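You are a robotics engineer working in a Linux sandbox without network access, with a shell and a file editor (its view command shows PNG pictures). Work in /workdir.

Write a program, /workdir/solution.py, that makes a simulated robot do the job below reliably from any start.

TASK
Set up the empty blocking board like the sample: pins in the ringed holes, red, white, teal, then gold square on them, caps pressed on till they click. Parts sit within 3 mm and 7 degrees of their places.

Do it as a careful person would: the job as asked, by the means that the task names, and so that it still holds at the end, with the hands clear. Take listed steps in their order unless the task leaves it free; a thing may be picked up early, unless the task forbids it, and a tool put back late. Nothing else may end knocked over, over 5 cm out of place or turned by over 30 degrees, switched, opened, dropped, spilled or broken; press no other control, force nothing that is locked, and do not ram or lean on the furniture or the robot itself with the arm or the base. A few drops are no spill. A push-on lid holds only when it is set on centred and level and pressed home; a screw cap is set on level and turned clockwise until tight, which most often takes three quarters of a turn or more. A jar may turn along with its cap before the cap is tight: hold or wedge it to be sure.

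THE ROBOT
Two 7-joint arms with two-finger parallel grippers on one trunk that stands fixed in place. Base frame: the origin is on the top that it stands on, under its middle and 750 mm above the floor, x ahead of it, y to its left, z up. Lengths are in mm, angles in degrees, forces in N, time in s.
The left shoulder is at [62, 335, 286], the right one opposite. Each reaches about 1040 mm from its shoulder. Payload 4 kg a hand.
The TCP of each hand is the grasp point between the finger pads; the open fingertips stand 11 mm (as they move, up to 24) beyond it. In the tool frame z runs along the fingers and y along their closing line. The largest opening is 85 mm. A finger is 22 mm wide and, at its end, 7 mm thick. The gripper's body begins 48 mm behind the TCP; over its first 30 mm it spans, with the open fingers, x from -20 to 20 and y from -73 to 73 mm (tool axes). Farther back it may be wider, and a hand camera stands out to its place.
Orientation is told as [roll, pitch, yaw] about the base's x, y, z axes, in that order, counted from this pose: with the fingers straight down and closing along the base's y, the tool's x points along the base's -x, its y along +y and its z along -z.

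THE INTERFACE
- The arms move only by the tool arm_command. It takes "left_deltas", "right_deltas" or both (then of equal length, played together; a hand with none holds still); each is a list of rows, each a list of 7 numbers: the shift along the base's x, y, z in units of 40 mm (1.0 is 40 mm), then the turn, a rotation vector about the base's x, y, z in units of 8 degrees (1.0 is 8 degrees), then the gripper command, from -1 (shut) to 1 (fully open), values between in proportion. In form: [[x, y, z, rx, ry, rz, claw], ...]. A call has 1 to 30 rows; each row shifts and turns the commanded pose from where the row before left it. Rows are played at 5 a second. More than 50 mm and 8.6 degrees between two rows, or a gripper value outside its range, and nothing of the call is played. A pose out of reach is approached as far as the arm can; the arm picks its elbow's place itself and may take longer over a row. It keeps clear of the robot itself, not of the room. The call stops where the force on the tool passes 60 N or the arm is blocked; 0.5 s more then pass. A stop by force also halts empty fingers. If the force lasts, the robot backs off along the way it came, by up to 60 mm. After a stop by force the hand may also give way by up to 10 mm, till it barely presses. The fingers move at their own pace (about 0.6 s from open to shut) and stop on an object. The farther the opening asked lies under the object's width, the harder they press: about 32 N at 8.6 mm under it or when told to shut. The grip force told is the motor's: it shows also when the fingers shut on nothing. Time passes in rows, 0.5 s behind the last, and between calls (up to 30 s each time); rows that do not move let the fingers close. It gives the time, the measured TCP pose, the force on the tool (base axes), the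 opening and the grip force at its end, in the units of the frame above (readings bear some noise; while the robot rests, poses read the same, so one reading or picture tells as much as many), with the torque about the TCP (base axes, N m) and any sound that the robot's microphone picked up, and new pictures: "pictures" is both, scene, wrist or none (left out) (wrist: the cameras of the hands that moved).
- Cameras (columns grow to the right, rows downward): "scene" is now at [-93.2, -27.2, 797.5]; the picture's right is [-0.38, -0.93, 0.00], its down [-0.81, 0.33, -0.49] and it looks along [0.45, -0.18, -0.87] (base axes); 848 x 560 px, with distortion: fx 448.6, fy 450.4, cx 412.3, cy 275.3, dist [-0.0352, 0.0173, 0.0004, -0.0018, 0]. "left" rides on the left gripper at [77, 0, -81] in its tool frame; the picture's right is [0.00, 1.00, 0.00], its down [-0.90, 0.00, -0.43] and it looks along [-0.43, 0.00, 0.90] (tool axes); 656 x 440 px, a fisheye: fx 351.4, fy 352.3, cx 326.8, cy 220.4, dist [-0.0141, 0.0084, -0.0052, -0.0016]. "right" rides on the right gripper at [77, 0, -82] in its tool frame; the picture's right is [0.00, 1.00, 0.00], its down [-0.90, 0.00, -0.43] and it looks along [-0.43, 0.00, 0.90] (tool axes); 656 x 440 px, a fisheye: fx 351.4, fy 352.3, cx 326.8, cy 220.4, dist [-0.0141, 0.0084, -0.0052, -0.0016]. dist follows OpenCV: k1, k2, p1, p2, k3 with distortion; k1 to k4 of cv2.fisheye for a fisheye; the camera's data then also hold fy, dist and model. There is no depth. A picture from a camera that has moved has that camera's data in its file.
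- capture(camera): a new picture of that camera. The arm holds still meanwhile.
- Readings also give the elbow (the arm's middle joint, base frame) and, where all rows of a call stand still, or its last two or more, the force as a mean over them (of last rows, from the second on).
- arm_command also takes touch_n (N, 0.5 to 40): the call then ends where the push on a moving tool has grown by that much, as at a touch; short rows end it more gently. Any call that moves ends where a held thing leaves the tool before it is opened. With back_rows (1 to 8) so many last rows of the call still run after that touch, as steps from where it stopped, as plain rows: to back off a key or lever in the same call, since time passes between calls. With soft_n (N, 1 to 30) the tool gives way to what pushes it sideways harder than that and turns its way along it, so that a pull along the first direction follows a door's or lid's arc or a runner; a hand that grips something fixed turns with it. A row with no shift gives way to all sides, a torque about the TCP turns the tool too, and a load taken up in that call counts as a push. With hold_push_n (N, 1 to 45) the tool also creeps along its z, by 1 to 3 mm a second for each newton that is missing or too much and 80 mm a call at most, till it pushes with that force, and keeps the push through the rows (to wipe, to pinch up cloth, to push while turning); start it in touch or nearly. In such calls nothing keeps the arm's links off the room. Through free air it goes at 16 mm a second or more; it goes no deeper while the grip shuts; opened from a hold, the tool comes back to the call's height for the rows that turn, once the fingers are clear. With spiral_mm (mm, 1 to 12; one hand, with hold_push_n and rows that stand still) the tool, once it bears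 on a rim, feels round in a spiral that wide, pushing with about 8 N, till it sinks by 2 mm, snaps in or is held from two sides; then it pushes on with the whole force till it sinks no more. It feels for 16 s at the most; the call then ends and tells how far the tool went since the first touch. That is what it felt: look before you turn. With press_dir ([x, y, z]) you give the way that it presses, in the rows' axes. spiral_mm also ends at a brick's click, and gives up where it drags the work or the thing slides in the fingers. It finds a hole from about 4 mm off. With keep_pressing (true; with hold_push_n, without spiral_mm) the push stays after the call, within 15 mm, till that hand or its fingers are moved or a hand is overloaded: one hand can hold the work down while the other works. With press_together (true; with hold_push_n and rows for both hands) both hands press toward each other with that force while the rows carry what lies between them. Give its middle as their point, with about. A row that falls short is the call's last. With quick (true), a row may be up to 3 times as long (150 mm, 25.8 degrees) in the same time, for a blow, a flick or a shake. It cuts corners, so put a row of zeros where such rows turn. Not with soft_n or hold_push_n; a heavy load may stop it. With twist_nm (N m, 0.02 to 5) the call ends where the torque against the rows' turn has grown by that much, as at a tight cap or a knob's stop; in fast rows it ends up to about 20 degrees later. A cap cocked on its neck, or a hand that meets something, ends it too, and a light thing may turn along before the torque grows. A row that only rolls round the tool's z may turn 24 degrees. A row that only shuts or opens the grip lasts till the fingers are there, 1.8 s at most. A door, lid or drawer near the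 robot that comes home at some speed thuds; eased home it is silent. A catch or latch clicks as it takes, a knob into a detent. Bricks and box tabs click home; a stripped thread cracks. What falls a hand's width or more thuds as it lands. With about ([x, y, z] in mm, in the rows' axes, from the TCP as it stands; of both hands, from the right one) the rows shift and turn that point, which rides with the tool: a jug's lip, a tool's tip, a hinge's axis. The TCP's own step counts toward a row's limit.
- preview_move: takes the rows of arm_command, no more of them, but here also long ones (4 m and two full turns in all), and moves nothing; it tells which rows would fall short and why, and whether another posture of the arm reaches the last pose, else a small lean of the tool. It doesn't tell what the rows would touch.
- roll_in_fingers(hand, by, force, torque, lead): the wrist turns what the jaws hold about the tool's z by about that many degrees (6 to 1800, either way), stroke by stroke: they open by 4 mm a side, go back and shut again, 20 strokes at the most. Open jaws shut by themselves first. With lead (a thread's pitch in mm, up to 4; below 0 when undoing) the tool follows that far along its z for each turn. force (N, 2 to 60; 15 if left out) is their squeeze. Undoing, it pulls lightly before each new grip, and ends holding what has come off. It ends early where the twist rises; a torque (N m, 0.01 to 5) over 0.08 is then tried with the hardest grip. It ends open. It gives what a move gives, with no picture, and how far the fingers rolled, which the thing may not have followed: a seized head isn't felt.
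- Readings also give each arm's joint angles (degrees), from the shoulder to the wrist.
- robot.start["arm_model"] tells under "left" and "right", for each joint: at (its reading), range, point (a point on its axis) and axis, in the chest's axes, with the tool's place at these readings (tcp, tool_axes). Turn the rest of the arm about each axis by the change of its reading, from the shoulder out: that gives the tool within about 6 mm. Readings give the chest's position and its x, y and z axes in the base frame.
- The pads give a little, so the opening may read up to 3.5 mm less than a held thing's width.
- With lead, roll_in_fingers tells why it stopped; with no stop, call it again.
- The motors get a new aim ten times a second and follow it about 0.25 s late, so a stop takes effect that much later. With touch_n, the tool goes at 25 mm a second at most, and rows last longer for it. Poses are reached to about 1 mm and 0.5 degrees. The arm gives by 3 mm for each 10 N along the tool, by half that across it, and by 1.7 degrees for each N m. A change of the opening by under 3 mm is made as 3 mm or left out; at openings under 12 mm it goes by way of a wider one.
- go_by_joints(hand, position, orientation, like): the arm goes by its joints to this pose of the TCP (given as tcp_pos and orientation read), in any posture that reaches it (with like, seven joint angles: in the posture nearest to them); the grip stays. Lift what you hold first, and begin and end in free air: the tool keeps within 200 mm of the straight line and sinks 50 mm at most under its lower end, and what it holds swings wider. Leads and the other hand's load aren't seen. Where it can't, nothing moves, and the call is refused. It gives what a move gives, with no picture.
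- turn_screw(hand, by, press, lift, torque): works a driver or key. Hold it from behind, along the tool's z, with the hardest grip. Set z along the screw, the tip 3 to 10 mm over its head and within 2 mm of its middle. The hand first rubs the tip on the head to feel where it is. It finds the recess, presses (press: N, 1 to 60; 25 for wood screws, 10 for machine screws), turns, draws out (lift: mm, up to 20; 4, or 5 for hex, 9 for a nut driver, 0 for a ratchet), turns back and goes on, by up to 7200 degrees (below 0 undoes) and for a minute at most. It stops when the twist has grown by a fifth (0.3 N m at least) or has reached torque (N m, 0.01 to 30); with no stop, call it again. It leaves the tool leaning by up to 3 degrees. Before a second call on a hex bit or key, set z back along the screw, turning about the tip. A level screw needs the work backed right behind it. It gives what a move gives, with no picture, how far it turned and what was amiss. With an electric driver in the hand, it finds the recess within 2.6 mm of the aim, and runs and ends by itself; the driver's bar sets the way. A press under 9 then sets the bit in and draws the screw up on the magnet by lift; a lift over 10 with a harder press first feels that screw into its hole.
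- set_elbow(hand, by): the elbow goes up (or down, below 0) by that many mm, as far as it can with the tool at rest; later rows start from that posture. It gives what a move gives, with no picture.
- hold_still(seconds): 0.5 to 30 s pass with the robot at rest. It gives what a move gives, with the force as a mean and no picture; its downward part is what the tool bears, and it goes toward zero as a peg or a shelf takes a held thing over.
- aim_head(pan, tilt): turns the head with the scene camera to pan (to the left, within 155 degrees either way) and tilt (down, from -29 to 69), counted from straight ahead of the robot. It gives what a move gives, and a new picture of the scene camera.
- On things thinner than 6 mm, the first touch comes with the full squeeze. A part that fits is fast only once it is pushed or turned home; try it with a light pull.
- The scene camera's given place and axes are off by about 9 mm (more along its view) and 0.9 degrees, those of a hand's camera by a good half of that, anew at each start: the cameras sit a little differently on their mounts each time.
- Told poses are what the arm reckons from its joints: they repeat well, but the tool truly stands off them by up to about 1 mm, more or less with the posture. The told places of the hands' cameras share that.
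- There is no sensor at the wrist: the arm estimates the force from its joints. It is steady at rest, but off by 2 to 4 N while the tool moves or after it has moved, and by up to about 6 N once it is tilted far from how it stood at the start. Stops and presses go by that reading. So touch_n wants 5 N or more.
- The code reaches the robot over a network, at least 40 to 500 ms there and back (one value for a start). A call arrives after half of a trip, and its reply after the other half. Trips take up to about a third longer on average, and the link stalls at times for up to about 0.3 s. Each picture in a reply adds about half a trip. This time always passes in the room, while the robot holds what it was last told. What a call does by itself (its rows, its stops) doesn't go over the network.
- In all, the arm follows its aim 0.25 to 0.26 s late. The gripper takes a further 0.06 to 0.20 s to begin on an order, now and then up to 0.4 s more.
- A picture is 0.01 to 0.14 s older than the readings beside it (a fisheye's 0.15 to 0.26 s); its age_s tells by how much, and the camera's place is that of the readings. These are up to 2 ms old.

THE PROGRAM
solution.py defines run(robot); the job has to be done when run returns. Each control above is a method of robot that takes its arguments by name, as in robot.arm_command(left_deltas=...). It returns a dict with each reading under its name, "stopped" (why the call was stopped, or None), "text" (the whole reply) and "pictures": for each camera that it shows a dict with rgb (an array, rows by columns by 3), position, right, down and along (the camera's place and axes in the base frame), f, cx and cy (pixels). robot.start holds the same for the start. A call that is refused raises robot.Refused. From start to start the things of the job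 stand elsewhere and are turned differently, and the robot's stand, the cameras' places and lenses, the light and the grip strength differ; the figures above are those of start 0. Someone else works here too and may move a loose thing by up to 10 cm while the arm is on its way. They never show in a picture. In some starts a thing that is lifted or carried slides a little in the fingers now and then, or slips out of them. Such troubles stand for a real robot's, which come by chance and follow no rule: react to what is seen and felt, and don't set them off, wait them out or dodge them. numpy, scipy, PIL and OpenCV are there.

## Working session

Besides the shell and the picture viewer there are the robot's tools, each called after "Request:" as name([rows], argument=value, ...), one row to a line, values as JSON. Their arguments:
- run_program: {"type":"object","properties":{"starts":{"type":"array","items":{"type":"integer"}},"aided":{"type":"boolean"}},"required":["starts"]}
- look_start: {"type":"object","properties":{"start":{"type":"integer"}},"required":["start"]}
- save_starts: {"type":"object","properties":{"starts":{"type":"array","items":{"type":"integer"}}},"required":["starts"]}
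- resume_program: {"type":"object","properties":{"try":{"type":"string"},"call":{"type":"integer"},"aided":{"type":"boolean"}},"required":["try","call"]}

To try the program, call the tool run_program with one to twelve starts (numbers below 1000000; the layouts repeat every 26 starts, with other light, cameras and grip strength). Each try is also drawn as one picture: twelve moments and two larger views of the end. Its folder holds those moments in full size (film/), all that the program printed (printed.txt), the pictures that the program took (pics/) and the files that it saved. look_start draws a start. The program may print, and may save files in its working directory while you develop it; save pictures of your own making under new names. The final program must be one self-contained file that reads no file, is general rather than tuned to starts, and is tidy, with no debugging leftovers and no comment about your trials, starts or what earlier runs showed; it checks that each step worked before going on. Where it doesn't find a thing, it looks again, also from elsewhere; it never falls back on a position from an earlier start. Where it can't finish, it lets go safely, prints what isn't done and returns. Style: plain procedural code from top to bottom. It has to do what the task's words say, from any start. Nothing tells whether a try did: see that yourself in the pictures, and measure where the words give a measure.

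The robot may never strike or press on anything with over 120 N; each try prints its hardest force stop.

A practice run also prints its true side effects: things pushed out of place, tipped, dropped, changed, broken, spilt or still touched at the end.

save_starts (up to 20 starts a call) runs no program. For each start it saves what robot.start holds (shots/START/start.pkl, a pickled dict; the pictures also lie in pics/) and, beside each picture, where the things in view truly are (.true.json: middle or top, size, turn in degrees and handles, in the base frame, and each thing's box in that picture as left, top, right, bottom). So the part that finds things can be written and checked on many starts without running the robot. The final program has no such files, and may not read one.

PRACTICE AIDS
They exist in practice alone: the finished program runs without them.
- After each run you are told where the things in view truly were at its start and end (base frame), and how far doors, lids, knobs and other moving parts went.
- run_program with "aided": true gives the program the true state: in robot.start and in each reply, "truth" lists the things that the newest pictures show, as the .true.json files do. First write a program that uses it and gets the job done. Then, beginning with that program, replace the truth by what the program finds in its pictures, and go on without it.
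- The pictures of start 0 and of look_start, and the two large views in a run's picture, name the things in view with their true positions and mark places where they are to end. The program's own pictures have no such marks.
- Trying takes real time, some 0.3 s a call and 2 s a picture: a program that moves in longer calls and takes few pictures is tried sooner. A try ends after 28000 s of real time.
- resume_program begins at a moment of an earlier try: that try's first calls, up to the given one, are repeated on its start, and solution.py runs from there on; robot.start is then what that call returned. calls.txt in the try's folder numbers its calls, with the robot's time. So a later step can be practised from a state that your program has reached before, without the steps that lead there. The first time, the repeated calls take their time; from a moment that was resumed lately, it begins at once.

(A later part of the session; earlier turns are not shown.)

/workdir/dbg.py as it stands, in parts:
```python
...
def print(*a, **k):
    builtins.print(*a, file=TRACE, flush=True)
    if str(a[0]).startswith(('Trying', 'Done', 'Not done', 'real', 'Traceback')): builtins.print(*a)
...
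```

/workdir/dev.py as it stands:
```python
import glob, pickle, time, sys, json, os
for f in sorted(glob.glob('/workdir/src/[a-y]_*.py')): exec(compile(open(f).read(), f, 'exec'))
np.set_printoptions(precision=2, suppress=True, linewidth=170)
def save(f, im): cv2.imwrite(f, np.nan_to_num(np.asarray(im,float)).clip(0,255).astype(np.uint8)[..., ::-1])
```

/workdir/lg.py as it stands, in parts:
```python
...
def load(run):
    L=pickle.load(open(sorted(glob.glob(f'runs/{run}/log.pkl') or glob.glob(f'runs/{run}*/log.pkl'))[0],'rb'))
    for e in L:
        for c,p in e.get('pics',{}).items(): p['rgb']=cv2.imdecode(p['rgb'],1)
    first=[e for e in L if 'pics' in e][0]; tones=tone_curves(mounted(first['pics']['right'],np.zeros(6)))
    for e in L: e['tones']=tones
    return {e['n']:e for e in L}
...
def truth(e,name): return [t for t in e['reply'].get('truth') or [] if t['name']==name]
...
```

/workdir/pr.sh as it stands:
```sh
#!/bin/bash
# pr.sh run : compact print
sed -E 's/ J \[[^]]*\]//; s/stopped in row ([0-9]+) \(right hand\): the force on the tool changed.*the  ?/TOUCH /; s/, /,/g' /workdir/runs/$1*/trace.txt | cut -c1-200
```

Request:
run_program(starts=[230,511,512,513,514,515,516,517,518,519], aided=true)

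```text
start 230: the program ran to its end; ended at 814 s after 294 calls; force stops 0; side effects: none; picture: runs/024_start230/film.png
truly, at the start (base frame, mm): blocking board middle [396.0, -236.0, 11.0], turned 141.0 degrees; blocking pin middle [506.0, -82.0, 36.0], turned 46.0 degrees; blocking pin middle [537.0, -50.0, 36.0], turned 46.0 degrees; blocking pin middle [568.0, -17.0, 36.0], turned 46.0 degrees; blocking pin middle [599.0, 16.0, 36.0], turned 46.0 degrees; granny square middle [185.0, -381.0, 19.0], turned 64.0 degrees; granny square middle [306.0, -340.0, 19.0], turned 64.0 degrees; granny square middle [266.0, -421.0, 19.0], turned 64.0 degrees; granny square middle [225.0, -300.0, 19.0], turned 64.0 degrees; pin cap middle [470.0, -121.0, 7.0], turned -151.0 degrees; pin cap middle [282.0, -123.0, 7.0], turned 151.0 degrees; pin cap middle [644.0, -96.0, 7.0], turned 47.0 degrees; pin cap middle [714.0, -6.0, 7.0], turned 69.0 degrees; pin rack middle [552.0, -33.0, 10.0], turned 46.0 degrees; rubber stamp middle [382.0, 28.0, 39.0], turned 45.0 degrees; kitchen scale tare button middle [559.0, 197.0, 19.0], slid to -0.0 (shut 0.0, open 2.0)
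truly, at the end (base frame, mm): blocking board middle [396.0, -236.0, 11.0], turned 140.0 degrees; blocking pin middle [398.0, -263.0, 38.0], turned 46.0 degrees; blocking pin middle [422.0, -234.0, 38.0], turned 36.0 degrees; blocking pin middle [369.0, -238.0, 38.0], turned -29.0 degrees; blocking pin middle [393.0, -210.0, 38.0], turned 46.0 degrees; granny square middle [347.0, -317.0, 20.0], turned 56.0 degrees; granny square middle [307.0, -338.0, 19.0], turned 65.0 degrees; granny square middle [266.0, -421.0, 19.0], turned 64.0 degrees; granny square middle [225.0, -300.0, 19.0], turned 64.0 degrees; pin cap middle [470.0, -121.0, 7.0], turned -151.0 degrees; pin cap middle [282.0, -123.0, 7.0], turned 151.0 degrees; pin cap middle [644.0, -96.0, 7.0], turned 47.0 degrees; pin cap middle [714.0, -6.0, 7.0], turned 69.0 degrees; zero key middle [260.0, -72.0, 25.0], slid to -0.0 (shut 0.0, open 2.0); count key middle [232.0, -100.0, 25.0], slid to -0.0 (shut 0.0, open 2.0); row counter middle [233.0, -78.0, 12.0], turned 45.0 degrees
truly, parts that move: kitchen scale tare button slides from 0 (shut) to 2 (open) mm: -0 at the start, -0 to -0 on the way, -0 at the end; press lever turns from 0 (shut) to 65 (open) degrees: -0 at the start, -0 to -0 on the way, -0 at the end; zero key slides from 0 (shut) to 2 (open) mm: -0 at the start, -0 to -0 on the way, -0 at the end; count key slides from 0 (shut) to 2 (open) mm: -0 at the start, -0 to -0 on the way, -0 at the end
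injected pin 3 [506.8, -69.1, 158.4]
Trying again: the pin is not in the hand.
injected square 1 [422.2, -297.2, 121.9]
Trying again: the square is not in the hand.
Trying again: the red square was not found.
Trying again: the red square was not found.
Not done: the red square, the white square, the teal square, the gold square, cap 1, cap 2, cap 3, cap 4, the last check (the red square was not found).
real 1455

start 511: the program ran to its end; ended at 998 s after 613 calls; force stops 0; side effects: none; picture: runs/024_start511/film.png
truly, at the start (base frame, mm): blocking board middle [369.0, -174.0, 11.0], turned 52.0 degrees; blocking pin middle [492.0, -42.0, 36.0], turned 16.0 degrees; blocking pin middle [535.0, -29.0, 36.0], turned 16.0 degrees; blocking pin middle [578.0, -17.0, 36.0], turned 16.0 degrees; blocking pin middle [621.0, -4.0, 36.0], turned 16.0 degrees; granny square middle [197.0, -329.0, 19.0], turned 33.0 degrees; granny square middle [321.0, -355.0, 19.0], turned 33.0 degrees; granny square middle [245.0, -404.0, 19.0], turned 33.0 degrees; granny square middle [272.0, -280.0, 19.0], turned 33.0 degrees; pin cap middle [625.0, -144.0, 7.0], turned 96.0 degrees; pin cap middle [428.0, -280.0, 7.0], turned -170.0 degrees; pin cap middle [481.0, -267.0, 7.0], turned 174.0 degrees; pin cap middle [462.0, -137.0, 7.0], turned 89.0 degrees; pin rack middle [557.0, -23.0, 10.0], turned 16.0 degrees; kitchen scale tare button middle [559.0, 197.0, 19.0], slid to -0.0 (shut 0.0, open 2.0); rubber stamp middle [382.0, 28.0, 39.0], turned 45.0 degrees
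truly, at the end (base frame, mm): blocking board middle [370.0, -174.0, 11.0], turned 53.0 degrees; blocking pin middle [373.0, -201.0, 38.0], turned 17.0 degrees; blocking pin middle [396.0, -171.0, 38.0], turned 17.0 degrees; blocking pin middle [343.0, -178.0, 38.0], turned 18.0 degrees; blocking pin middle [366.0, -148.0, 38.0], turned 140.0 degrees; granny square middle [370.0, -175.0, 25.0], turned 144.0 degrees; granny square middle [370.0, -175.0, 31.0], turned 53.0 degrees; granny square middle [370.0, -174.0, 37.0], turned 143.0 degrees; granny square middle [370.0, -174.0, 43.0], turned 53.0 degrees; pin cap middle [396.0, -171.0, 69.0], turned 114.0 degrees; pin cap middle [367.0, -147.0, 69.0], turned 103.0 degrees; pin cap middle [343.0, -178.0, 69.0], turned 109.0 degrees; pin cap middle [373.0, -201.0, 69.0], turned 111.0 degrees; zero key middle [260.0, -72.0, 25.0], slid to -0.0 (shut 0.0, open 2.0); count key middle [232.0, -100.0, 25.0], slid to -0.0 (shut 0.0, open 2.0); row counter middle [233.0, -78.0, 12.0], turned 45.0 degrees
truly, parts that move: kitchen scale tare button slides from 0 (shut) to 2 (open) mm: -0 at the start, -0 to -0 on the way, -0 at the end; press ram slides from 0 (shut) to 24 (open) mm: -0 at the start, -0 to -0 on the way, -0 at the end; zero key slides from 0 (shut) to 2 (open) mm: -0 at the start, -0 to -0 on the way, -0 at the end; count key slides from 0 (shut) to 2 (open) mm: -0 at the start, -0 to -0 on the way, -0 at the end
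injected pin 4 [522.2, -46.7, 158.1]
Trying again: the pin is not in the hand.
Trying again: the fingers did not get round the pin.
injected square 2 [371.7, -176.2, 48.5]
Trying again: the square is not in the hand.
injected cap 1 [558.6, -22.2, 117.2]
Trying again: the cap is not in the hand.
injected cap 3 [551.9, -15.1, 172.8]
Trying again: the cap is not in the hand.
Done: the board is set up like the sample.
real 1770

start 512: the program ran to its end; ended at 1564 s after 685 calls; force stops 0; side effects: none; picture: runs/024_start512/film.png
truly, at the start (base frame, mm): blocking board middle [430.0, -234.0, 11.0], turned -97.0 degrees; blocking pin middle [539.0, -130.0, 36.0], turned 78.0 degrees; blocking pin middle [548.0, -86.0, 36.0], turned 78.0 degrees; blocking pin middle [558.0, -42.0, 36.0], turned 78.0 degrees; blocking pin middle [568.0, 2.0, 36.0], turned 78.0 degrees; granny square middle [204.0, -329.0, 19.0], turned 26.0 degrees; granny square middle [324.0, -371.0, 19.0], turned 26.0 degrees; granny square middle [243.0, -410.0, 19.0], turned 26.0 degrees; granny square middle [285.0, -290.0, 19.0], turned 26.0 degrees; pin cap middle [601.0, -164.0, 7.0], turned 110.0 degrees; pin cap middle [647.0, 94.0, 7.0], turned 149.0 degrees; pin cap middle [578.0, -205.0, 7.0], turned -106.0 degrees; pin cap middle [398.0, 93.0, 7.0], turned -116.0 degrees; rubber stamp middle [382.0, 28.0, 39.0], turned 45.0 degrees; pin rack middle [553.0, -64.0, 10.0], turned 78.0 degrees; kitchen scale middle [460.0, 219.0, 9.0], turned 45.0 degrees
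truly, at the end (base frame, mm): blocking board middle [430.0, -234.0, 11.0], turned -97.0 degrees; blocking pin middle [447.0, -255.0, 38.0], turned 81.0 degrees; blocking pin middle [451.0, -217.0, 38.0], turned 90.0 degrees; blocking pin middle [409.0, -250.0, 38.0], turned -8.0 degrees; blocking pin middle [413.0, -212.0, 38.0], turned 78.0 degrees; granny square middle [431.0, -233.0, 25.0], turned 83.0 degrees; granny square middle [429.0, -266.0, 49.0], turned -4.0 degrees; granny square middle [243.0, -410.0, 19.0], turned 26.0 degrees; granny square middle [285.0, -290.0, 19.0], turned 26.0 degrees; pin cap middle [601.0, -164.0, 7.0], turned 110.0 degrees; pin cap middle [647.0, 94.0, 7.0], turned 149.0 degrees; pin cap middle [578.0, -205.0, 7.0], turned -106.0 degrees; pin cap middle [398.0, 93.0, 7.0], turned -116.0 degrees; zero key middle [260.0, -72.0, 25.0], slid to -0.0 (shut 0.0, open 2.0); count key middle [232.0, -100.0, 25.0], slid to -0.0 (shut 0.0, open 2.0); row counter middle [233.0, -78.0, 12.0], turned 45.0 degrees
truly, parts that move: zero key slides from 0 (shut) to 2 (open) mm: -0 at the start, -0 to -0 on the way, -0 at the end; count key slides from 0 (shut) to 2 (open) mm: -0 at the start, -0 to -0 on the way, -0 at the end; kitchen scale tare button slides from 0 (shut) to 2 (open) mm: -0 at the start, -0 to -0 on the way, -0 at the end; press lever turns from 0 (shut) to 65 (open) degrees: -0 at the start, -0 to -0 on the way, -0 at the end
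Trying again: the pin does not stand in its hole.
injected pin 3 [494.6, -129.9, 136.3]
Trying again: the pin is not in the hand.
Trying again: the pin had slid in the fingers.
Trying again: the pin did not go to the bottom of its hole.
Trying again: the pin did not touch the board.
Trying again: the pin did not touch the board.
Trying again: the arm found no way.
Trying again: the arm found no way.
Trying again: the arm found no way.
injected square 2 [429.4, -236.7, 113.4]
Trying again: the square is not in the hand.
Trying again: the square is not in the hand.
Trying again: the white square was not found.
Trying again: the white square was not found.
Not done: the white square, the teal square, the gold square, cap 1, cap 2, cap 3, cap 4, the last check (the white square was not found).
real 2757

start 513: the program ran to its end; ended at 811 s after 432 calls; force stops 0; side effects: none; picture: runs/024_start513/film.png
truly, at the start (base frame, mm): blocking board middle [441.0, -250.0, 11.0], turned 139.0 degrees; blocking pin middle [536.0, -120.0, 36.0], turned 82.0 degrees; blocking pin middle [542.0, -75.0, 36.0], turned 82.0 degrees; blocking pin middle [549.0, -31.0, 36.0], turned 82.0 degrees; blocking pin middle [555.0, 14.0, 36.0], turned 82.0 degrees; granny square middle [189.0, -344.0, 19.0], turned 63.0 degrees; granny square middle [310.0, -304.0, 19.0], turned 63.0 degrees; granny square middle [270.0, -384.0, 19.0], turned 63.0 degrees; granny square middle [229.0, -263.0, 19.0], turned 63.0 degrees; pin cap middle [369.0, -85.0, 7.0], turned -32.0 degrees; pin cap middle [590.0, -171.0, 7.0], turned -40.0 degrees; pin cap middle [465.0, 25.0, 7.0], turned 178.0 degrees; pin cap middle [478.0, -157.0, 7.0], turned -131.0 degrees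; rubber stamp middle [382.0, 28.0, 39.0], turned 45.0 degrees; zero key middle [260.0, -72.0, 25.0], slid to -0.0 (shut 0.0, open 2.0); index card middle [290.0, 120.0, 0.0], turned 135.0 degrees
truly, at the end (base frame, mm): blocking board middle [441.0, -250.0, 11.0], turned 139.0 degrees; blocking pin middle [521.0, -125.0, 23.0], turned 82.0 degrees; blocking pin middle [543.0, -75.0, 36.0], turned 82.0 degrees; blocking pin middle [549.0, -31.0, 36.0], turned 82.0 degrees; blocking pin middle [556.0, 14.0, 36.0], turned 82.0 degrees; granny square middle [189.0, -344.0, 19.0], turned 63.0 degrees; granny square middle [310.0, -304.0, 19.0], turned 63.0 degrees; granny square middle [270.0, -384.0, 19.0], turned 63.0 degrees; granny square middle [229.0, -263.0, 19.0], turned 63.0 degrees; pin cap middle [369.0, -85.0, 7.0], turned -32.0 degrees; pin cap middle [590.0, -171.0, 7.0], turned -40.0 degrees; pin cap middle [465.0, 25.0, 7.0], turned 178.0 degrees; pin cap middle [478.0, -157.0, 7.0], turned -131.0 degrees; pin rack middle [546.0, -53.0, 10.0], turned 82.0 degrees; rubber stamp middle [382.0, 28.0, 39.0], turned 45.0 degrees; zero key middle [260.0, -72.0, 25.0], slid to -0.0 (shut 0.0, open 2.0)
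truly, parts that move: zero key slides from 0 (shut) to 2 (open) mm: -0 at the start, -0 to -0 on the way, -0 at the end; press ram slides from 0 (shut) to 24 (open) mm: -0 at the start, -0 to -0 on the way, -0 at the end; count key slides from 0 (shut) to 2 (open) mm: -0 at the start, -0 to -0 on the way, -0 at the end; kitchen scale tare button slides from 0 (shut) to 2 (open) mm: -0 at the start, -0 to -0 on the way, -0 at the end
Trying again: the pin does not stand in its hole.
injected pin 2 [481.7, -182.7, 158.5]
Trying again: the pin is not in the hand.
Trying again: the arm found no way.
Trying again: the arm found no way.
Trying again: the arm found no way.
Trying again: the pin does not stand in its hole.
Trying again: the arm found no way.
Trying again: the arm found no way.
Not done: pin 1, pin 2, pin 3, pin 4, the red square, the white square, the teal square, the gold square, cap 1, cap 2, cap 3, cap 4, the last check (the arm found no way).
real 1344

start 514: the program ran to its end; ended at 1100 s after 543 calls; force stops 0; side effects: none; picture: runs/024_start514/film.png
truly, at the start (base frame, mm): blocking board middle [371.0, -150.0, 11.0], turned 57.0 degrees; blocking pin middle [491.0, -116.0, 36.0], turned 34.0 degrees; blocking pin middle [528.0, -90.0, 36.0], turned 34.0 degrees; blocking pin middle [565.0, -65.0, 36.0], turned 34.0 degrees; blocking pin middle [603.0, -40.0, 36.0], turned 34.0 degrees; granny square middle [232.0, -413.0, 19.0], turned 80.0 degrees; granny square middle [337.0, -341.0, 19.0], turned 80.0 degrees; granny square middle [321.0, -429.0, 19.0], turned 80.0 degrees; granny square middle [248.0, -325.0, 19.0], turned 80.0 degrees; pin cap middle [318.0, -32.0, 7.0], turned 7.0 degrees; pin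 cap middle [610.0, -172.0, 7.0], turned -85.0 degrees; pin cap middle [463.0, -252.0, 7.0], turned 36.0 degrees; pin cap middle [518.0, -203.0, 7.0], turned 94.0 degrees; pin rack middle [547.0, -78.0, 10.0], turned 34.0 degrees; rubber stamp middle [382.0, 28.0, 39.0], turned 45.0 degrees; kitchen scale tare button middle [559.0, 197.0, 19.0], slid to -0.0 (shut 0.0, open 2.0)
truly, at the end (base frame, mm): blocking board middle [371.0, -150.0, 11.0], turned 57.0 degrees; blocking pin middle [376.0, -177.0, 38.0], turned 34.0 degrees; blocking pin middle [397.0, -145.0, 38.0], turned 35.0 degrees; blocking pin middle [586.0, -55.0, 23.0], turned 118.0 degrees; blocking pin middle [603.0, -39.0, 36.0], turned 34.0 degrees; granny square middle [232.0, -413.0, 19.0], turned 80.0 degrees; granny square middle [337.0, -341.0, 19.0], turned 80.0 degrees; granny square middle [321.0, -429.0, 19.0], turned 80.0 degrees; granny square middle [248.0, -325.0, 19.0], turned 80.0 degrees; pin cap middle [318.0, -32.0, 7.0], turned 7.0 degrees; pin cap middle [610.0, -172.0, 7.0], turned -85.0 degrees; pin cap middle [463.0, -252.0, 7.0], turned 36.0 degrees; pin cap middle [518.0, -203.0, 7.0], turned 94.0 degrees; zero key middle [260.0, -72.0, 25.0], slid to -0.0 (shut 0.0, open 2.0); ink pad middle [156.0, 56.0, 8.0], turned 45.0 degrees; row counter middle [233.0, -78.0, 12.0], turned 45.0 degrees
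truly, parts that move: kitchen scale tare button slides from 0 (shut) to 2 (open) mm: -0 at the start, -0 to -0 on the way, -0 at the end; zero key slides from 0 (shut) to 2 (open) mm: -0 at the start, -0 to -0 on the way, -0 at the end; count key slides from 0 (shut) to 2 (open) mm: -0 at the start, -0 to -0 on the way, -0 at the end; press lever turns from 0 (shut) to 65 (open) degrees: -0 at the start, -0 to -0 on the way, -0 at the end
injected pin 3 [528.5, -70.9, 157.6]
Trying again: the pin is not in the hand.
Trying again: the pin was not found.
Trying again: the pin was not found.
Not done: pin 3, pin 4, the red square, the white square, the teal square, the gold square, cap 1, cap 2, cap 3, cap 4, the last check (the pin was not found).
real 1716

start 515: the program ran to its end; ended at 1086 s after 471 calls; force stops 0; side effects: none; picture: runs/024_start515/film.png
truly, at the start (base frame, mm): blocking board middle [381.0, -189.0, 11.0], turned -162.0 degrees; blocking pin middle [531.0, -107.0, 36.0], turned 59.0 degrees; blocking pin middle [554.0, -68.0, 36.0], turned 59.0 degrees; blocking pin middle [577.0, -30.0, 36.0], turned 59.0 degrees; blocking pin middle [600.0, 9.0, 36.0], turned 59.0 degrees; granny square middle [188.0, -323.0, 19.0], turned 39.0 degrees; granny square middle [315.0, -338.0, 19.0], turned 39.0 degrees; granny square middle [245.0, -394.0, 19.0], turned 39.0 degrees; granny square middle [259.0, -267.0, 19.0], turned 39.0 degrees; pin cap middle [505.0, -214.0, 7.0], turned -19.0 degrees; pin cap middle [387.0, -397.0, 7.0], turned -98.0 degrees; pin cap middle [444.0, 72.0, 7.0], turned -126.0 degrees; pin cap middle [709.0, -75.0, 7.0], turned 114.0 degrees; drying stand middle [252.0, -331.0, 8.0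], turned 39.0 degrees; pin rack middle [565.0, -49.0, 10.0], turned 59.0 degrees; rubber stamp middle [382.0, 28.0, 39.0], turned 45.0 degrees
truly, at the end (base frame, mm): blocking board middle [381.0, -189.0, 11.0], turned -162.0 degrees; blocking pin middle [367.0, -167.0, 25.0], turned 143.0 degrees; blocking pin middle [554.0, -69.0, 36.0], turned 59.0 degrees; blocking pin middle [576.0, -30.0, 36.0], turned 59.0 degrees; blocking pin middle [599.0, 9.0, 36.0], turned 59.0 degrees; granny square middle [188.0, -323.0, 19.0], turned 39.0 degrees; granny square middle [315.0, -338.0, 19.0], turned 39.0 degrees; granny square middle [245.0, -394.0, 19.0], turned 39.0 degrees; granny square middle [259.0, -267.0, 19.0], turned 39.0 degrees; pin cap middle [505.0, -214.0, 7.0], turned -19.0 degrees; pin cap middle [387.0, -397.0, 7.0], turned -98.0 degrees; pin cap middle [444.0, 72.0, 7.0], turned -126.0 degrees; pin cap middle [709.0, -75.0, 7.0], turned 114.0 degrees; drying stand middle [252.0, -331.0, 8.0], turned 39.0 degrees; count key middle [232.0, -100.0, 25.0], slid to -0.0 (shut 0.0, open 2.0); zero key middle [260.0, -72.0, 25.0], slid to -0.0 (shut 0.0, open 2.0)
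truly, parts that move: zero key slides from 0 (shut) to 2 (open) mm: -0 at the start, -0 to -0 on the way, -0 at the end; count key slides from 0 (shut) to 2 (open) mm: -0 at the start, -0 to -0 on the way, -0 at the end; kitchen scale tare button slides from 0 (shut) to 2 (open) mm: -0 at the start, -0 to -0 on the way, -0 at the end
injected pin 1 [331.3, -160.6, 152.2]
Trying again: the pin is not in the hand.
Trying again: the pin was not found.
Trying again: the pin was not found.
Not done: pin 1, pin 2, pin 3, pin 4, the red square, the white square, the teal square, the gold square, cap 1, cap 2, cap 3, cap 4, the last check (the pin was not found).
real 1666

start 516: the program ran to its end; ended at 1887 s after 951 calls; force stops 0; side effects: none; picture: runs/024_start516/film.png
truly, at the start (base frame, mm): blocking board middle [396.0, -236.0, 11.0], turned 141.0 degrees; blocking pin middle [506.0, -82.0, 36.0], turned 46.0 degrees; blocking pin middle [537.0, -50.0, 36.0], turned 46.0 degrees; blocking pin middle [568.0, -17.0, 36.0], turned 46.0 degrees; blocking pin middle [599.0, 16.0, 36.0], turned 46.0 degrees; granny square middle [185.0, -381.0, 19.0], turned 64.0 degrees; granny square middle [306.0, -340.0, 19.0], turned 64.0 degrees; granny square middle [266.0, -421.0, 19.0], turned 64.0 degrees; granny square middle [225.0, -300.0, 19.0], turned 64.0 degrees; pin cap middle [470.0, -121.0, 7.0], turned -151.0 degrees; pin cap middle [282.0, -123.0, 7.0], turned 151.0 degrees; pin cap middle [644.0, -96.0, 7.0], turned 47.0 degrees; pin cap middle [714.0, -6.0, 7.0], turned 69.0 degrees; pin rack middle [552.0, -33.0, 10.0], turned 46.0 degrees; rubber stamp middle [382.0, 28.0, 39.0], turned 45.0 degrees; kitchen scale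 tare button middle [559.0, 197.0, 19.0], slid to -0.0 (shut 0.0, open 2.0)
truly, at the end (base frame, mm): blocking board middle [396.0, -235.0, 11.0], turned 140.0 degrees; blocking pin middle [399.0, -262.0, 38.0], turned 43.0 degrees; blocking pin middle [424.0, -233.0, 38.0], turned 42.0 degrees; blocking pin middle [371.0, -237.0, 38.0], turned 39.0 degrees; blocking pin middle [395.0, -208.0, 38.0], turned 39.0 degrees; granny square middle [397.0, -235.0, 25.0], turned 50.0 degrees; granny square middle [397.0, -235.0, 31.0], turned 140.0 degrees; granny square middle [398.0, -235.0, 37.0], turned 140.0 degrees; granny square middle [399.0, -235.0, 43.0], turned 50.0 degrees; pin cap middle [401.0, -262.0, 69.0], turned 96.0 degrees; pin cap middle [425.0, -233.0, 70.0], turned 60.0 degrees; pin cap middle [373.0, -237.0, 68.0], turned -90.0 degrees; pin cap middle [714.0, -6.0, 7.0], turned 69.0 degrees; drying stand middle [245.0, -360.0, 8.0], turned 64.0 degrees; count key middle [232.0, -100.0, 25.0], slid to -0.0 (shut 0.0, open 2.0); zero key middle [260.0, -72.0, 25.0], slid to -0.0 (shut 0.0, open 2.0)
truly, parts that move: kitchen scale tare button slides from 0 (shut) to 2 (open) mm: -0 at the start, -0 to -0 on the way, -0 at the end; zero key slides from 0 (shut) to 2 (open) mm: -0 at the start, -0 to -0 on the way, -0 at the end; count key slides from 0 (shut) to 2 (open) mm: -0 at the start, -0 to -0 on the way, -0 at the end
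injected pin 3 [536.7, -40.8, 158.2]
Trying again: the pin is not in the hand.
Trying again: the pin was not found.
Trying again: the pin does not stand in its hole.
Trying again: the arm fell short.
injected square 2 [329.3, -248.8, 176.9]
Trying again: the square is not in the hand.
injected cap 4 [394.7, -126.8, 173.1]
Trying again: the cap is not in the hand.
Trying again: the fingers did not get round the cap.
injected cap 6 [643.1, -95.6, 172.4]
Trying again: the cap is not in the hand.
Trying again: the cap did not click.
Trying again: the cap did not click.
Trying again: the cap did not click.
Trying again: the cap did not click.
Trying again: the cap did not click.
Not done: cap 3, cap 4, the last check (the cap did not click).
real 3348

start 517: the program ran to its end; ended at 955 s after 547 calls; force stops 0; side effects: none; picture: runs/024_start517/film.png
truly, at the start (base frame, mm): blocking board middle [415.0, -233.0, 11.0], turned 114.0 degrees; blocking pin middle [466.0, -96.0, 36.0], turned 51.0 degrees; blocking pin middle [494.0, -62.0, 36.0], turned 51.0 degrees; blocking pin middle [523.0, -27.0, 36.0], turned 51.0 degrees; blocking pin middle [551.0, 8.0, 36.0], turned 51.0 degrees; granny square middle [234.0, -349.0, 19.0], turned 39.0 degrees; granny square middle [360.0, -363.0, 19.0], turned 39.0 degrees; granny square middle [290.0, -419.0, 19.0], turned 39.0 degrees; granny square middle [304.0, -293.0, 19.0], turned 39.0 degrees; pin cap middle [642.0, -77.0, 7.0], turned -130.0 degrees; pin cap middle [659.0, -24.0, 7.0], turned -139.0 degrees; pin cap middle [516.0, -180.0, 7.0], turned -66.0 degrees; pin cap middle [589.0, -190.0, 7.0], turned 5.0 degrees; rubber stamp middle [382.0, 28.0, 39.0], turned 45.0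 degrees; pin rack middle [509.0, -44.0, 10.0], turned 51.0 degrees; kitchen scale tare button middle [559.0, 197.0, 19.0], slid to -0.0 (shut 0.0, open 2.0)
truly, at the end (base frame, mm): blocking board middle [416.0, -233.0, 11.0], turned 114.0 degrees; blocking pin middle [441.0, -242.0, 38.0], turned 36.0 degrees; blocking pin middle [406.0, -258.0, 38.0], turned 52.0 degrees; blocking pin middle [425.0, -208.0, 38.0], turned 51.0 degrees; blocking pin middle [391.0, -223.0, 38.0], turned 51.0 degrees; granny square middle [416.0, -232.0, 25.0], turned 24.0 degrees; granny square middle [416.0, -232.0, 31.0], turned 24.0 degrees; granny square middle [416.0, -232.0, 37.0], turned 24.0 degrees; granny square middle [416.0, -233.0, 43.0], turned 24.0 degrees; pin cap middle [425.0, -208.0, 69.0], turned -41.0 degrees; pin cap middle [391.0, -223.0, 70.0], turned 98.0 degrees; pin cap middle [441.0, -242.0, 69.0], turned 134.0 degrees; pin cap middle [406.0, -258.0, 69.0], turned 133.0 degrees; drying stand middle [297.0, -356.0, 8.0], turned 39.0 degrees; zero key middle [260.0, -72.0, 25.0], slid to -0.0 (shut 0.0, open 2.0); pin rack middle [510.0, -43.0, 10.0], turned 51.0 degrees
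truly, parts that move: kitchen scale tare button slides from 0 (shut) to 2 (open) mm: -0 at the start, -0 to -0 on the way, -0 at the end; zero key slides from 0 (shut) to 2 (open) mm: -0 at the start, -0 to -0 on the way, -0 at the end; count key slides from 0 (shut) to 2 (open) mm: -0 at the start, -0 to -0 on the way, -0 at the end
injected pin 1 [370.5, -194.9, 152.0]
Trying again: the pin is not in the hand.
injected square 1 [416.3, -233.0, 43.4]
Trying again: the square is not in the hand.
injected cap 2 [412.8, -116.0, 173.0]
Trying again: the cap is not in the hand.
injected cap 7 [565.4, -55.8, 117.9]
Trying again: the cap is not in the hand.
Done: the board is set up like the sample.
real 1642

start 518: the program ran to its end; ended at 957 s after 531 calls; force stops 0; side effects: none; picture: runs/024_start518/film.png
truly, at the start (base frame, mm): blocking board middle [407.0, -200.0, 11.0], turned 147.0 degrees; blocking pin middle [446.0, -87.0, 36.0], turned 45.0 degrees; blocking pin middle [478.0, -56.0, 36.0], turned 45.0 degrees; blocking pin middle [510.0, -24.0, 36.0], turned 45.0 degrees; blocking pin middle [542.0, 7.0, 36.0], turned 45.0 degrees; granny square middle [238.0, -319.0, 19.0], turned 26.0 degrees; granny square middle [358.0, -361.0, 19.0], turned 26.0 degrees; granny square middle [277.0, -400.0, 19.0], turned 26.0 degrees; granny square middle [318.0, -280.0, 19.0], turned 26.0 degrees; pin cap middle [529.0, -109.0, 7.0], turned -19.0 degrees; pin cap middle [234.0, -187.0, 7.0], turned 159.0 degrees; pin cap middle [612.0, 5.0, 7.0], turned 8.0 degrees; pin cap middle [304.0, -103.0, 7.0], turned 33.0 degrees; pin rack middle [494.0, -40.0, 10.0], turned 45.0 degrees; drying stand middle [298.0, -340.0, 8.0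], turned 26.0 degrees; rubber stamp middle [382.0, 28.0, 39.0], turned 45.0 degrees
truly, at the end (base frame, mm): blocking board middle [408.0, -200.0, 11.0], turned 148.0 degrees; blocking pin middle [413.0, -226.0, 38.0], turned 48.0 degrees; blocking pin middle [434.0, -194.0, 38.0], turned 45.0 degrees; blocking pin middle [381.0, -206.0, 38.0], turned 45.0 degrees; blocking pin middle [402.0, -174.0, 38.0], turned 45.0 degrees; granny square middle [408.0, -200.0, 25.0], turned 147.0 degrees; granny square middle [408.0, -199.0, 31.0], turned -32.0 degrees; granny square middle [408.0, -200.0, 37.0], turned -32.0 degrees; granny square middle [408.0, -199.0, 43.0], turned 57.0 degrees; pin cap middle [434.0, -194.0, 70.0], turned 107.0 degrees; pin cap middle [403.0, -174.0, 69.0], turned 138.0 degrees; pin cap middle [381.0, -206.0, 69.0], turned 48.0 degrees; pin cap middle [413.0, -226.0, 69.0], turned 139.0 degrees; pin rack middle [492.0, -42.0, 10.0], turned 45.0 degrees; zero key middle [260.0, -72.0, 25.0], slid to -0.0 (shut 0.0, open 2.0); count key middle [232.0, -100.0, 25.0], slid to -0.0 (shut 0.0, open 2.0)
truly, parts that move: zero key slides from 0 (shut) to 2 (open) mm: -0 at the start, -0 to -0 on the way, -0 at the end; count key slides from 0 (shut) to 2 (open) mm: -0 at the start, -0 to -0 on the way, -0 at the end; kitchen scale tare button slides from 0 (shut) to 2 (open) mm: -0 at the start, -0 to -0 on the way, -0 at the end
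injected pin 1 [393.0, -135.6, 158.5]
Trying again: the pin is not in the hand.
injected square 4 [370.7, -256.8, 105.9]
Trying again: the square is not in the hand.
injected cap 2 [471.3, -64.4, 118.2]
Trying again: the cap is not in the hand.
injected cap 7 [612.1, 2.7, 172.6]
Trying again: the cap is not in the hand.
Done: the board is set up like the sample.
real 1635

start 519: the program ran to its end; ended at 1519 s after 776 calls; force stops 0; side effects: none; picture: runs/024_start519/film.png
truly, at the start (base frame, mm): blocking board middle [372.0, -162.0, 11.0], turned 55.0 degrees; blocking pin middle [489.0, -116.0, 36.0], turned 31.0 degrees; blocking pin middle [527.0, -93.0, 36.0], turned 31.0 degrees; blocking pin middle [566.0, -69.0, 36.0], turned 31.0 degrees; blocking pin middle [604.0, -46.0, 36.0], turned 31.0 degrees; granny square middle [257.0, -366.0, 19.0], turned 42.0 degrees; granny square middle [384.0, -373.0, 19.0], turned 42.0 degrees; granny square middle [317.0, -433.0, 19.0], turned 42.0 degrees; granny square middle [323.0, -306.0, 19.0], turned 42.0 degrees; pin cap middle [471.0, -227.0, 7.0], turned 77.0 degrees; pin cap middle [250.0, -212.0, 7.0], turned -41.0 degrees; pin cap middle [430.0, -44.0, 7.0], turned -167.0 degrees; pin cap middle [586.0, 72.0, 7.0], turned -32.0 degrees; bead cup middle [368.0, 438.0, 30.0], turned 45.0 degrees; press lever middle [174.0, 463.0, 224.0], turned to -0.0 degrees (shut 0.0, open 65.0); press ram middle [184.0, 453.0, 109.0], slid to -0.0 (shut 0.0, open 24.0)
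truly, at the end (base frame, mm): blocking board middle [372.0, -162.0, 11.0], turned 56.0 degrees; blocking pin middle [377.0, -189.0, 38.0], turned 32.0 degrees; blocking pin middle [399.0, -157.0, 38.0], turned 31.0 degrees; blocking pin middle [346.0, -167.0, 38.0], turned 30.0 degrees; blocking pin middle [367.0, -136.0, 38.0], turned -153.0 degrees; granny square middle [372.0, -161.0, 25.0], turned 56.0 degrees; granny square middle [373.0, -162.0, 31.0], turned 56.0 degrees; granny square middle [373.0, -162.0, 37.0], turned 56.0 degrees; granny square middle [373.0, -162.0, 43.0], turned 56.0 degrees; pin cap middle [377.0, -189.0, 69.0], turned 114.0 degrees; pin cap middle [399.0, -157.0, 69.0], turned 115.0 degrees; pin cap middle [334.0, -94.0, 7.0], turned 154.0 degrees; pin cap middle [586.0, 72.0, 7.0], turned -32.0 degrees; zero key middle [260.0, -72.0, 25.0], slid to -0.0 (shut 0.0, open 2.0); count key middle [232.0, -100.0, 25.0], slid to -0.0 (shut 0.0, open 2.0); row counter middle [233.0, -78.0, 12.0], turned 45.0 degrees
truly, parts that move: press lever turns from 0 (shut) to 65 (open) degrees: -0 at the start, -0 to -0 on the way, -0 at the end; press ram slides from 0 (shut) to 24 (open) mm: -0 at the start, -0 to -0 on the way, -0 at the end; zero key slides from 0 (shut) to 2 (open) mm: -0 at the start, -0 to -0 on the way, -0 at the end; count key slides from 0 (shut) to 2 (open) mm: -0 at the start, -0 to -0 on the way, -0 at the end; kitchen scale tare button slides from 0 (shut) to 2 (open) mm: -0 at the start, -0 to -0 on the way, -0 at the end
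injected pin 4 [343.2, -112.7, 152.7]
Trying again: the pin is not in the hand.
Trying again: the arm fell short.
Trying again: the arm fell short.
injected square 1 [313.4, -135.3, 176.1]
Trying again: the square is not in the hand.
injected cap 4 [395.0, -89.5, 172.7]
Trying again: the cap is not in the hand.
Trying again: the cap no longer lies there.
injected cap 8 [313.5, -90.2, 113.6]
Trying again: the cap is not in the hand.
Trying again: the fingers did not get round the cap.
Trying again: the fingers did not get round the cap.
Trying again: the fingers did not get round the cap.
Trying again: the fingers did not get round the cap.
Trying again: the fingers did not get round the cap.
Not done: cap 3, cap 4, the last check (the fingers did not get round the cap).
real 2561
```

```bash
cd /workdir; for s in 512 513; do ./pr.sh 024_start$s | grep -m1 -B16 "does not stand" | cut -c1-140; done; echo; cat runs/024_*/trace.txt | grep -E "^(top|depth)" | sed -E 's/([0-9]\.[0-9])[0-9]+/\1/g' | tr '\n' ';'
```

```text
  #99 thread/feel/push t 174.0 [448.4,-252.5,82.7] [0.1,0.0,167.3] F [0.3,-0.8,0.7] w 5.9 21.5 TOUCH 
  #100 thread/feel/push t 175.4 [448.1,-252.3,82.6] [0.0,-0.1,167.2] F [-0.1,-0.4,1.2] w 5.9 21.0 TOUCH  
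thread [0.  2.6] True -4.799999958369128 
  #101 job/set_pin/thread t 176.6 [446.8,-253.5,100.8] [0.0,0.0,167.2] F [0.3,0.0,1.3] w 5.9 21.4   
  #102 job/set_pin/thread t 178.2 [446.6,-253.2,100.1] [0.0,0.0,167.2] F [0.2,0.0,1.6] w 5.9 21.4   
  #103 thread/feel/push t 181.1 [447.5,-253.5,82.3] [0.1,0.0,167.3] F [-0.3,0.3,5.7] w 5.9 21.1   
thread [-1.3   2.25] False -5.099999958369125 
  #104 set_pin/feel/push t 182.8 [450.3,-254.0,79.8] [0.0,0.4,167.3] F [-0.2,-0.7,-0.8] w 5.9 21.5 TOUCH  
  #105 set_pin/feel/push t 184.3 [450.8,-253.8,78.8] [0.0,0.5,167.3] F [0.0,-1.1,0.2] w 5.9 21.9 TOUCH  
depth 6.973081529974181
  #106 set_pin/release/grip t 185.4 [450.9,-253.8,78.7] [0.0,0.5,167.3] F [-0.1,-1.2,0.2] w 19.9 0.1   
  #107 job/set_pin/rise t 186.7 [450.3,-253.8,116.0] [-0.1,0.6,167.2] F [-0.5,0.0,-0.3] w 19.9 0.1   
  #109 set_pin/pin_stands/travel t 188.4 [450.9,-256.5,115.2] [0.0,0.5,167.2] F [-0.1,0.6,1.1] w 0.0 18.1   
  #110 pin_stands/feel/push t 190.7 [449.2,-256.5,87.6] [0.0,0.4,167.3] F [-0.6,-0.4,0.8] w 0.0 18.7   
top False -6.191610836039445
  #111 set_pin/pin_stands/rise t 191.9 [450.0,-256.9,114.9] [0.0,0.5,167.2] F [0.5,-0.3,-0.4] w 0.0 18.9   
Trying again: the pin does not stand in its hole.
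  #102 job/set_pin/thread t 189.5 [467.5,-244.7,100.1] [-0.3,-0.1,171.6] F [-0.3,1.0,-2.0] w 6.0 27.5   
  #103 job/set_pin/thread t 191.1 [466.2,-245.3,100.3] [-0.3,-0.1,171.6] F [0.1,1.0,-1.6] w 6.0 27.5   
  #104 thread/feel/push t 194.4 [466.6,-245.0,82.5] [-0.3,-0.1,171.6] F [0.0,0.9,-0.5] w 6.0 27.3 TOUCH 
  #105 thread/feel/push t 195.7 [467.5,-245.5,82.2] [-0.3,-0.1,171.6] F [-0.2,0.5,4.9] w 6.0 27.1   
thread [-1.3   2.25] False -4.897822088812745 
  #106 set_pin/feel/push t 197.4 [471.0,-245.5,79.8] [0.0,0.4,171.5] F [-0.7,1.5,-0.4] w 6.0 27.3 TOUCH  
  #107 set_pin/feel/push t 198.9 [472.0,-246.2,78.9] [0.0,0.5,171.5] F [-0.3,1.3,-1.0] w 6.0 27.3 TOUCH  
  #108 set_pin/feel/push t 200.4 [471.0,-245.5,78.0] [0.0,0.5,171.5] F [0.0,0.6,-0.8] w 6.0 27.4 TOUCH  
  #109 set_pin/feel/push t 202.0 [471.3,-245.8,76.9] [0.0,0.5,171.5] F [-0.1,0.7,-1.0] w 6.0 26.6 TOUCH  
depth 5.893450731719938
  #110 set_pin/release/grip t 203.2 [471.4,-245.7,77.0] [0.0,0.5,171.5] F [0.0,0.8,-0.9] w 19.9 0.0   
  #111 job/set_pin/rise t 204.5 [471.0,-246.0,115.0] [0.0,0.6,171.5] F [-0.4,0.2,-0.6] w 19.9 0.1   
  #113 set_pin/pin_stands/travel t 206.3 [472.4,-247.5,116.5] [0.0,0.5,171.5] F [-0.5,1.5,-0.3] w 0.0 23.2   
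  #114 pin_stands/feel/push t 208.8 [469.6,-247.5,87.9] [0.0,0.5,171.5] F [0.1,1.3,1.4] w 0.0 23.4   
top False -6.409065237480604
  #115 set_pin/pin_stands/rise t 210.1 [469.9,-248.1,115.0] [0.0,0.6,171.5] F [-0.9,0.9,-0.4] w 0.0 23.6   
Trying again: the pin does not stand in its hole.

depth -0.3;depth -0.6;depth 1.1;top True -1.3;depth -0.4;depth -0.3;depth 0.0;depth -0.2;depth -0.1;top True -0.4;depth 6.9;top False -6.1;depth -0.0;top True -0.8;depth -0.1;depth 7.8;depth -0.2;top True -0.6;depth -0.4;depth 5.8;top False -6.4;depth 4.4;top False -6.3;depth -0.2;depth 0.0;depth -0.7;depth -0.2;depth 6.4;top False -5.8;depth -0.4;top True -0.3;depth -0.6;depth -0.2;top True -0.7;depth -0.2;depth -0.5;depth -0.6;depth -0.2;depth 0.2;depth 0.1;depth -0.1;depth -0.1;depth -0.4;depth -0.3;depth 0.3;top True -0.9;
```

```bash
cd /workdir && for s in 512 513; do ./pr.sh 024_start$s | awk '/calibration/{p=1} p{print; c++} c>27{exit}' | grep -v "rise\|swing" | cut -c1-130; done; cat > q1.py <<'E'
from lg import *
for run in ('024_start512','024_start513'):
    L=load(run)
    for n,e in L.items():
        if 'pics' in e and 40<n<66:
            print(run,n,e['who'][-2],np.round(e['at'],1),e['state']['board'],[(t['centre'],t['yaw']) for t in truth(e,'blocking board')],[(t['centre'],t['tilt']) for t in truth(e,'blocking pin') if t['centre'][2]>50])
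E
python q1.py
```

```text
calibration [ 2.71 -2.02  2.46 -0.08 -0.29 -0.03] [ 430.34 -234.38   21.97   -6.77] 0.3783485026800786 7
  #35 lookouts/look_at/travel t 56.3 [416.4,-149.6,280.2] [0.0,19.9,120.0] F [0.5,-0.3,1.2] w 0.0 17.6   
  #36 capture lookouts/look_at/look
  #39 lookouts/look_at/travel t 66.9 [485.8,-40.1,280.5] [-0.1,20.0,-120.1] F [0.1,-0.4,0.9] w 0.0 17.8   
  #40 capture lookouts/look_at/look
  #43 find_rack/look_at/travel t 77.3 [521.9,-57.3,115.4] [0.2,24.2,166.0] F [-0.8,-1.4,1.6] w 30.0 0.0   
  #44 capture find_rack/look_at/look
rack 0.8422651290893555 [553.79 -64.87  20.    77.54] 0.9069767441860465
  #46 take_from_rack/take_standing_pin/travel t 81.0 [539.1,-131.2,97.4] [0.2,0.3,167.7] F [1.0,1.0,0.8] w 30.0 0.1   
  #47 close_in/feel/push t 82.9 [538.8,-131.0,69.6] [0.2,0.3,167.7] F [0.6,-1.6,0.8] w 30.0 0.0   
  #48 take_from_rack/take_standing_pin/grip t 84.3 [539.2,-131.0,69.8] [0.2,0.3,167.7] F [0.6,-1.5,0.8] w 5.9 21.3   
  #49 take_standing_pin/take/grip t 85.3 [539.2,-131.0,69.8] [0.2,0.3,167.7] F [0.7,-1.5,0.9] w 5.9 21.5   
  #50 set_pin/take_from_rack/take_standing_pin t 86.6 [539.4,-131.1,94.0] [0.2,0.3,167.7] F [1.2,0.3,-0.2] w 5.9 21.2   
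  #52 set_pin/view_board/travel t 89.9 [374.2,-221.8,151.9] [0.0,0.0,167.7] F [0.2,-1.0,0.8] w 5.9 21.3   
  #53 capture set_pin/view_board/look
  #54 job/set_pin/touch_board t 92.3 [455.9,-265.9,111.0] [0.0,0.0,167.7] F [1.1,-1.3,1.4] w 5.9 21.5   
  #55 touch_board/feel/push t 94.8 [456.4,-265.9,87.6] [0.0,0.0,167.7] F [0.9,0.2,2.2] w 5.9 20.6 TOUCH  
  #56 touch_board/feel/push t 96.0 [456.7,-266.0,87.4] [0.0,0.1,167.7] F [0.7,-0.5,1.4] w 5.9 21.1 TOUCH  
  #57 job/set_pin/touch_board t 96.9 [455.9,-266.7,100.7] [0.0,0.1,167.7] F [0.0,-0.8,0.6] w 5.9 21.4   
in hand [-0.36  0.   65.83] [-0.13  0.25  0.  ]
  #58 job/set_pin/thread t 98.5 [448.5,-255.7,100.1] [0.0,0.0,167.7] F [0.8,-0.4,1.9] w 5.9 21.4   
  #59 thread/feel/push t 101.5 [448.8,-255.3,86.9] [0.0,0.0,167.7] F [0.5,-0.1,1.2] w 5.9 21.1 TOUCH 
  #60 thread/feel/push t 102.9 [447.9,-255.2,86.9] [0.0,0.0,167.7] F [-0.2,0.4,0.5] w 5.9 21.2 TOUCH  
thread [0. 0.] True -0.49999995836911637 
  #61 job/set_pin/thread t 104.1 [448.5,-255.5,100.7] [0.0,0.1,167.7] F [0.1,0.3,0.5] w 5.9 21.1   
  #62 job/set_pin/thread t 105.6 [449.3,-255.8,100.1] [0.0,0.0,167.7] F [-0.1,0.6,0.5] w 5.9 21.4   
calibration [-2.37  1.4  17.43  0.42 -0.15  0.12] [ 440.62 -248.58   22.1   -41.13] 0.3790766314447137 7
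  #36 lookouts/look_at/travel t 64.7 [416.8,-148.9,280.5] [0.1,20.1,119.8] F [-0.3,-0.5,-0.6] w 0.0 23.3   
  #37 capture lookouts/look_at/look
  #40 lookouts/look_at/travel t 75.7 [486.5,-41.1,279.6] [0.2,19.8,-119.8] F [0.3,0.5,-0.2] w 0.0 23.6   
  #41 capture lookouts/look_at/look
  #44 find_rack/look_at/travel t 86.7 [511.3,-47.6,114.9] [0.2,23.9,170.2] F [-0.6,-0.2,0.3] w 30.0 0.1   
  #45 capture find_rack/look_at/look
rack 0.9704898595809937 [544.79 -51.46  20.    81.68] 0.9069767441860465
  #47 take_from_rack/take_standing_pin/travel t 90.7 [535.2,-118.6,98.1] [0.0,0.2,171.7] F [-0.3,0.7,0.6] w 30.0 0.0   
  #48 close_in/feel/push t 92.7 [534.8,-118.4,69.3] [0.1,0.2,171.7] F [-1.4,1.1,0.8] w 30.0 0.1   
  #49 take_from_rack/take_standing_pin/grip t 94.1 [534.9,-118.5,69.5] [0.1,0.2,171.7] F [-1.5,1.0,1.0] w 6.0 27.4   
  #50 take_standing_pin/take/grip t 95.2 [534.9,-118.5,69.5] [0.1,0.2,171.7] F [-1.4,1.0,1.0] w 6.0 27.2   
  #51 set_pin/take_from_rack/take_standing_pin t 96.6 [534.7,-118.5,94.3] [0.0,0.2,171.7] F [-0.3,1.3,-1.7] w 6.0 27.3   
  #53 set_pin/view_board/travel t 100.0 [383.7,-239.9,151.7] [0.2,0.1,171.7] F [0.3,1.0,-0.4] w 6.0 26.7   
  #54 capture set_pin/view_board/look
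  #55 job/set_pin/touch_board t 102.5 [480.6,-246.3,110.7] [0.2,-0.1,171.6] F [0.5,0.7,0.1] w 6.0 27.1   
  #56 touch_board/feel/push t 105.0 [480.7,-245.7,87.4] [0.2,-0.1,171.6] F [0.3,0.9,1.2] w 6.0 26.3 TOUCH  
  #57 touch_board/feel/push t 106.4 [480.5,-245.9,87.1] [0.2,-0.1,171.6] F [0.0,0.8,-0.2] w 6.0 26.9 TOUCH  
  #58 job/set_pin/touch_board t 107.5 [481.1,-246.3,100.8] [0.2,-0.1,171.6] F [-0.1,0.7,-2.1] w 6.0 27.1   
in hand [-0.15  0.   65.01] [-0.25 -0.5  -0.  ]
  #59 job/set_pin/thread t 109.2 [467.4,-247.8,100.1] [0.2,-0.1,171.6] F [2.0,1.1,-1.0] w 6.0 27.2   
  #60 thread/feel/push t 111.8 [467.6,-247.4,86.8] [0.2,-0.1,171.6] F [0.3,1.1,0.9] w 6.0 27.3 TOUCH  
  #61 thread/feel/push t 113.3 [467.7,-247.4,86.7] [0.2,-0.1,171.6] F [0.3,0.9,0.3] w 6.0 27.7 TOUCH  
thread [0. 0.] True -0.3978220888127453 
  #62 job/set_pin/thread t 114.6 [467.2,-247.9,100.3] [0.2,-0.1,171.6] F [-0.9,0.7,-1.4] w 6.0 26.9   
  #63 job/set_pin/thread t 116.3 [468.8,-247.3,100.4] [0.2,-0.1,171.6] F [-1.3,0.6,-0.5] w 6.0 27.4   
024_start512 44 look_at [521.9 -57.3 115.4] [ 430.34 -234.38   21.97   -6.77] [([430.0, -234.0, 11.0], -97.0)] []
024_start512 53 view_board [ 374.2 -221.8  151.9] [ 430.34 -234.38   21.97   -6.77] [([430.0, -234.0, 11.0], -97.0)] [([373.0, -222.0, 118.0], 0)]
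024_start513 41 look_at [486.5 -41.1 279.6] [ 440.62 -248.58   22.1   -41.13] [([441.0, -250.0, 11.0], 139.0)] []
024_start513 45 look_at [511.3 -47.6 114.9] [ 440.62 -248.58   22.1   -41.13] [([441.0, -250.0, 11.0], 139.0)] []
024_start513 54 view_board [ 383.7 -239.9  151.7] [ 440.62 -248.58   22.1   -41.13] [([441.0, -250.0, 11.0], 139.0)] [([384.0, -241.0, 118.0], 0)]
```

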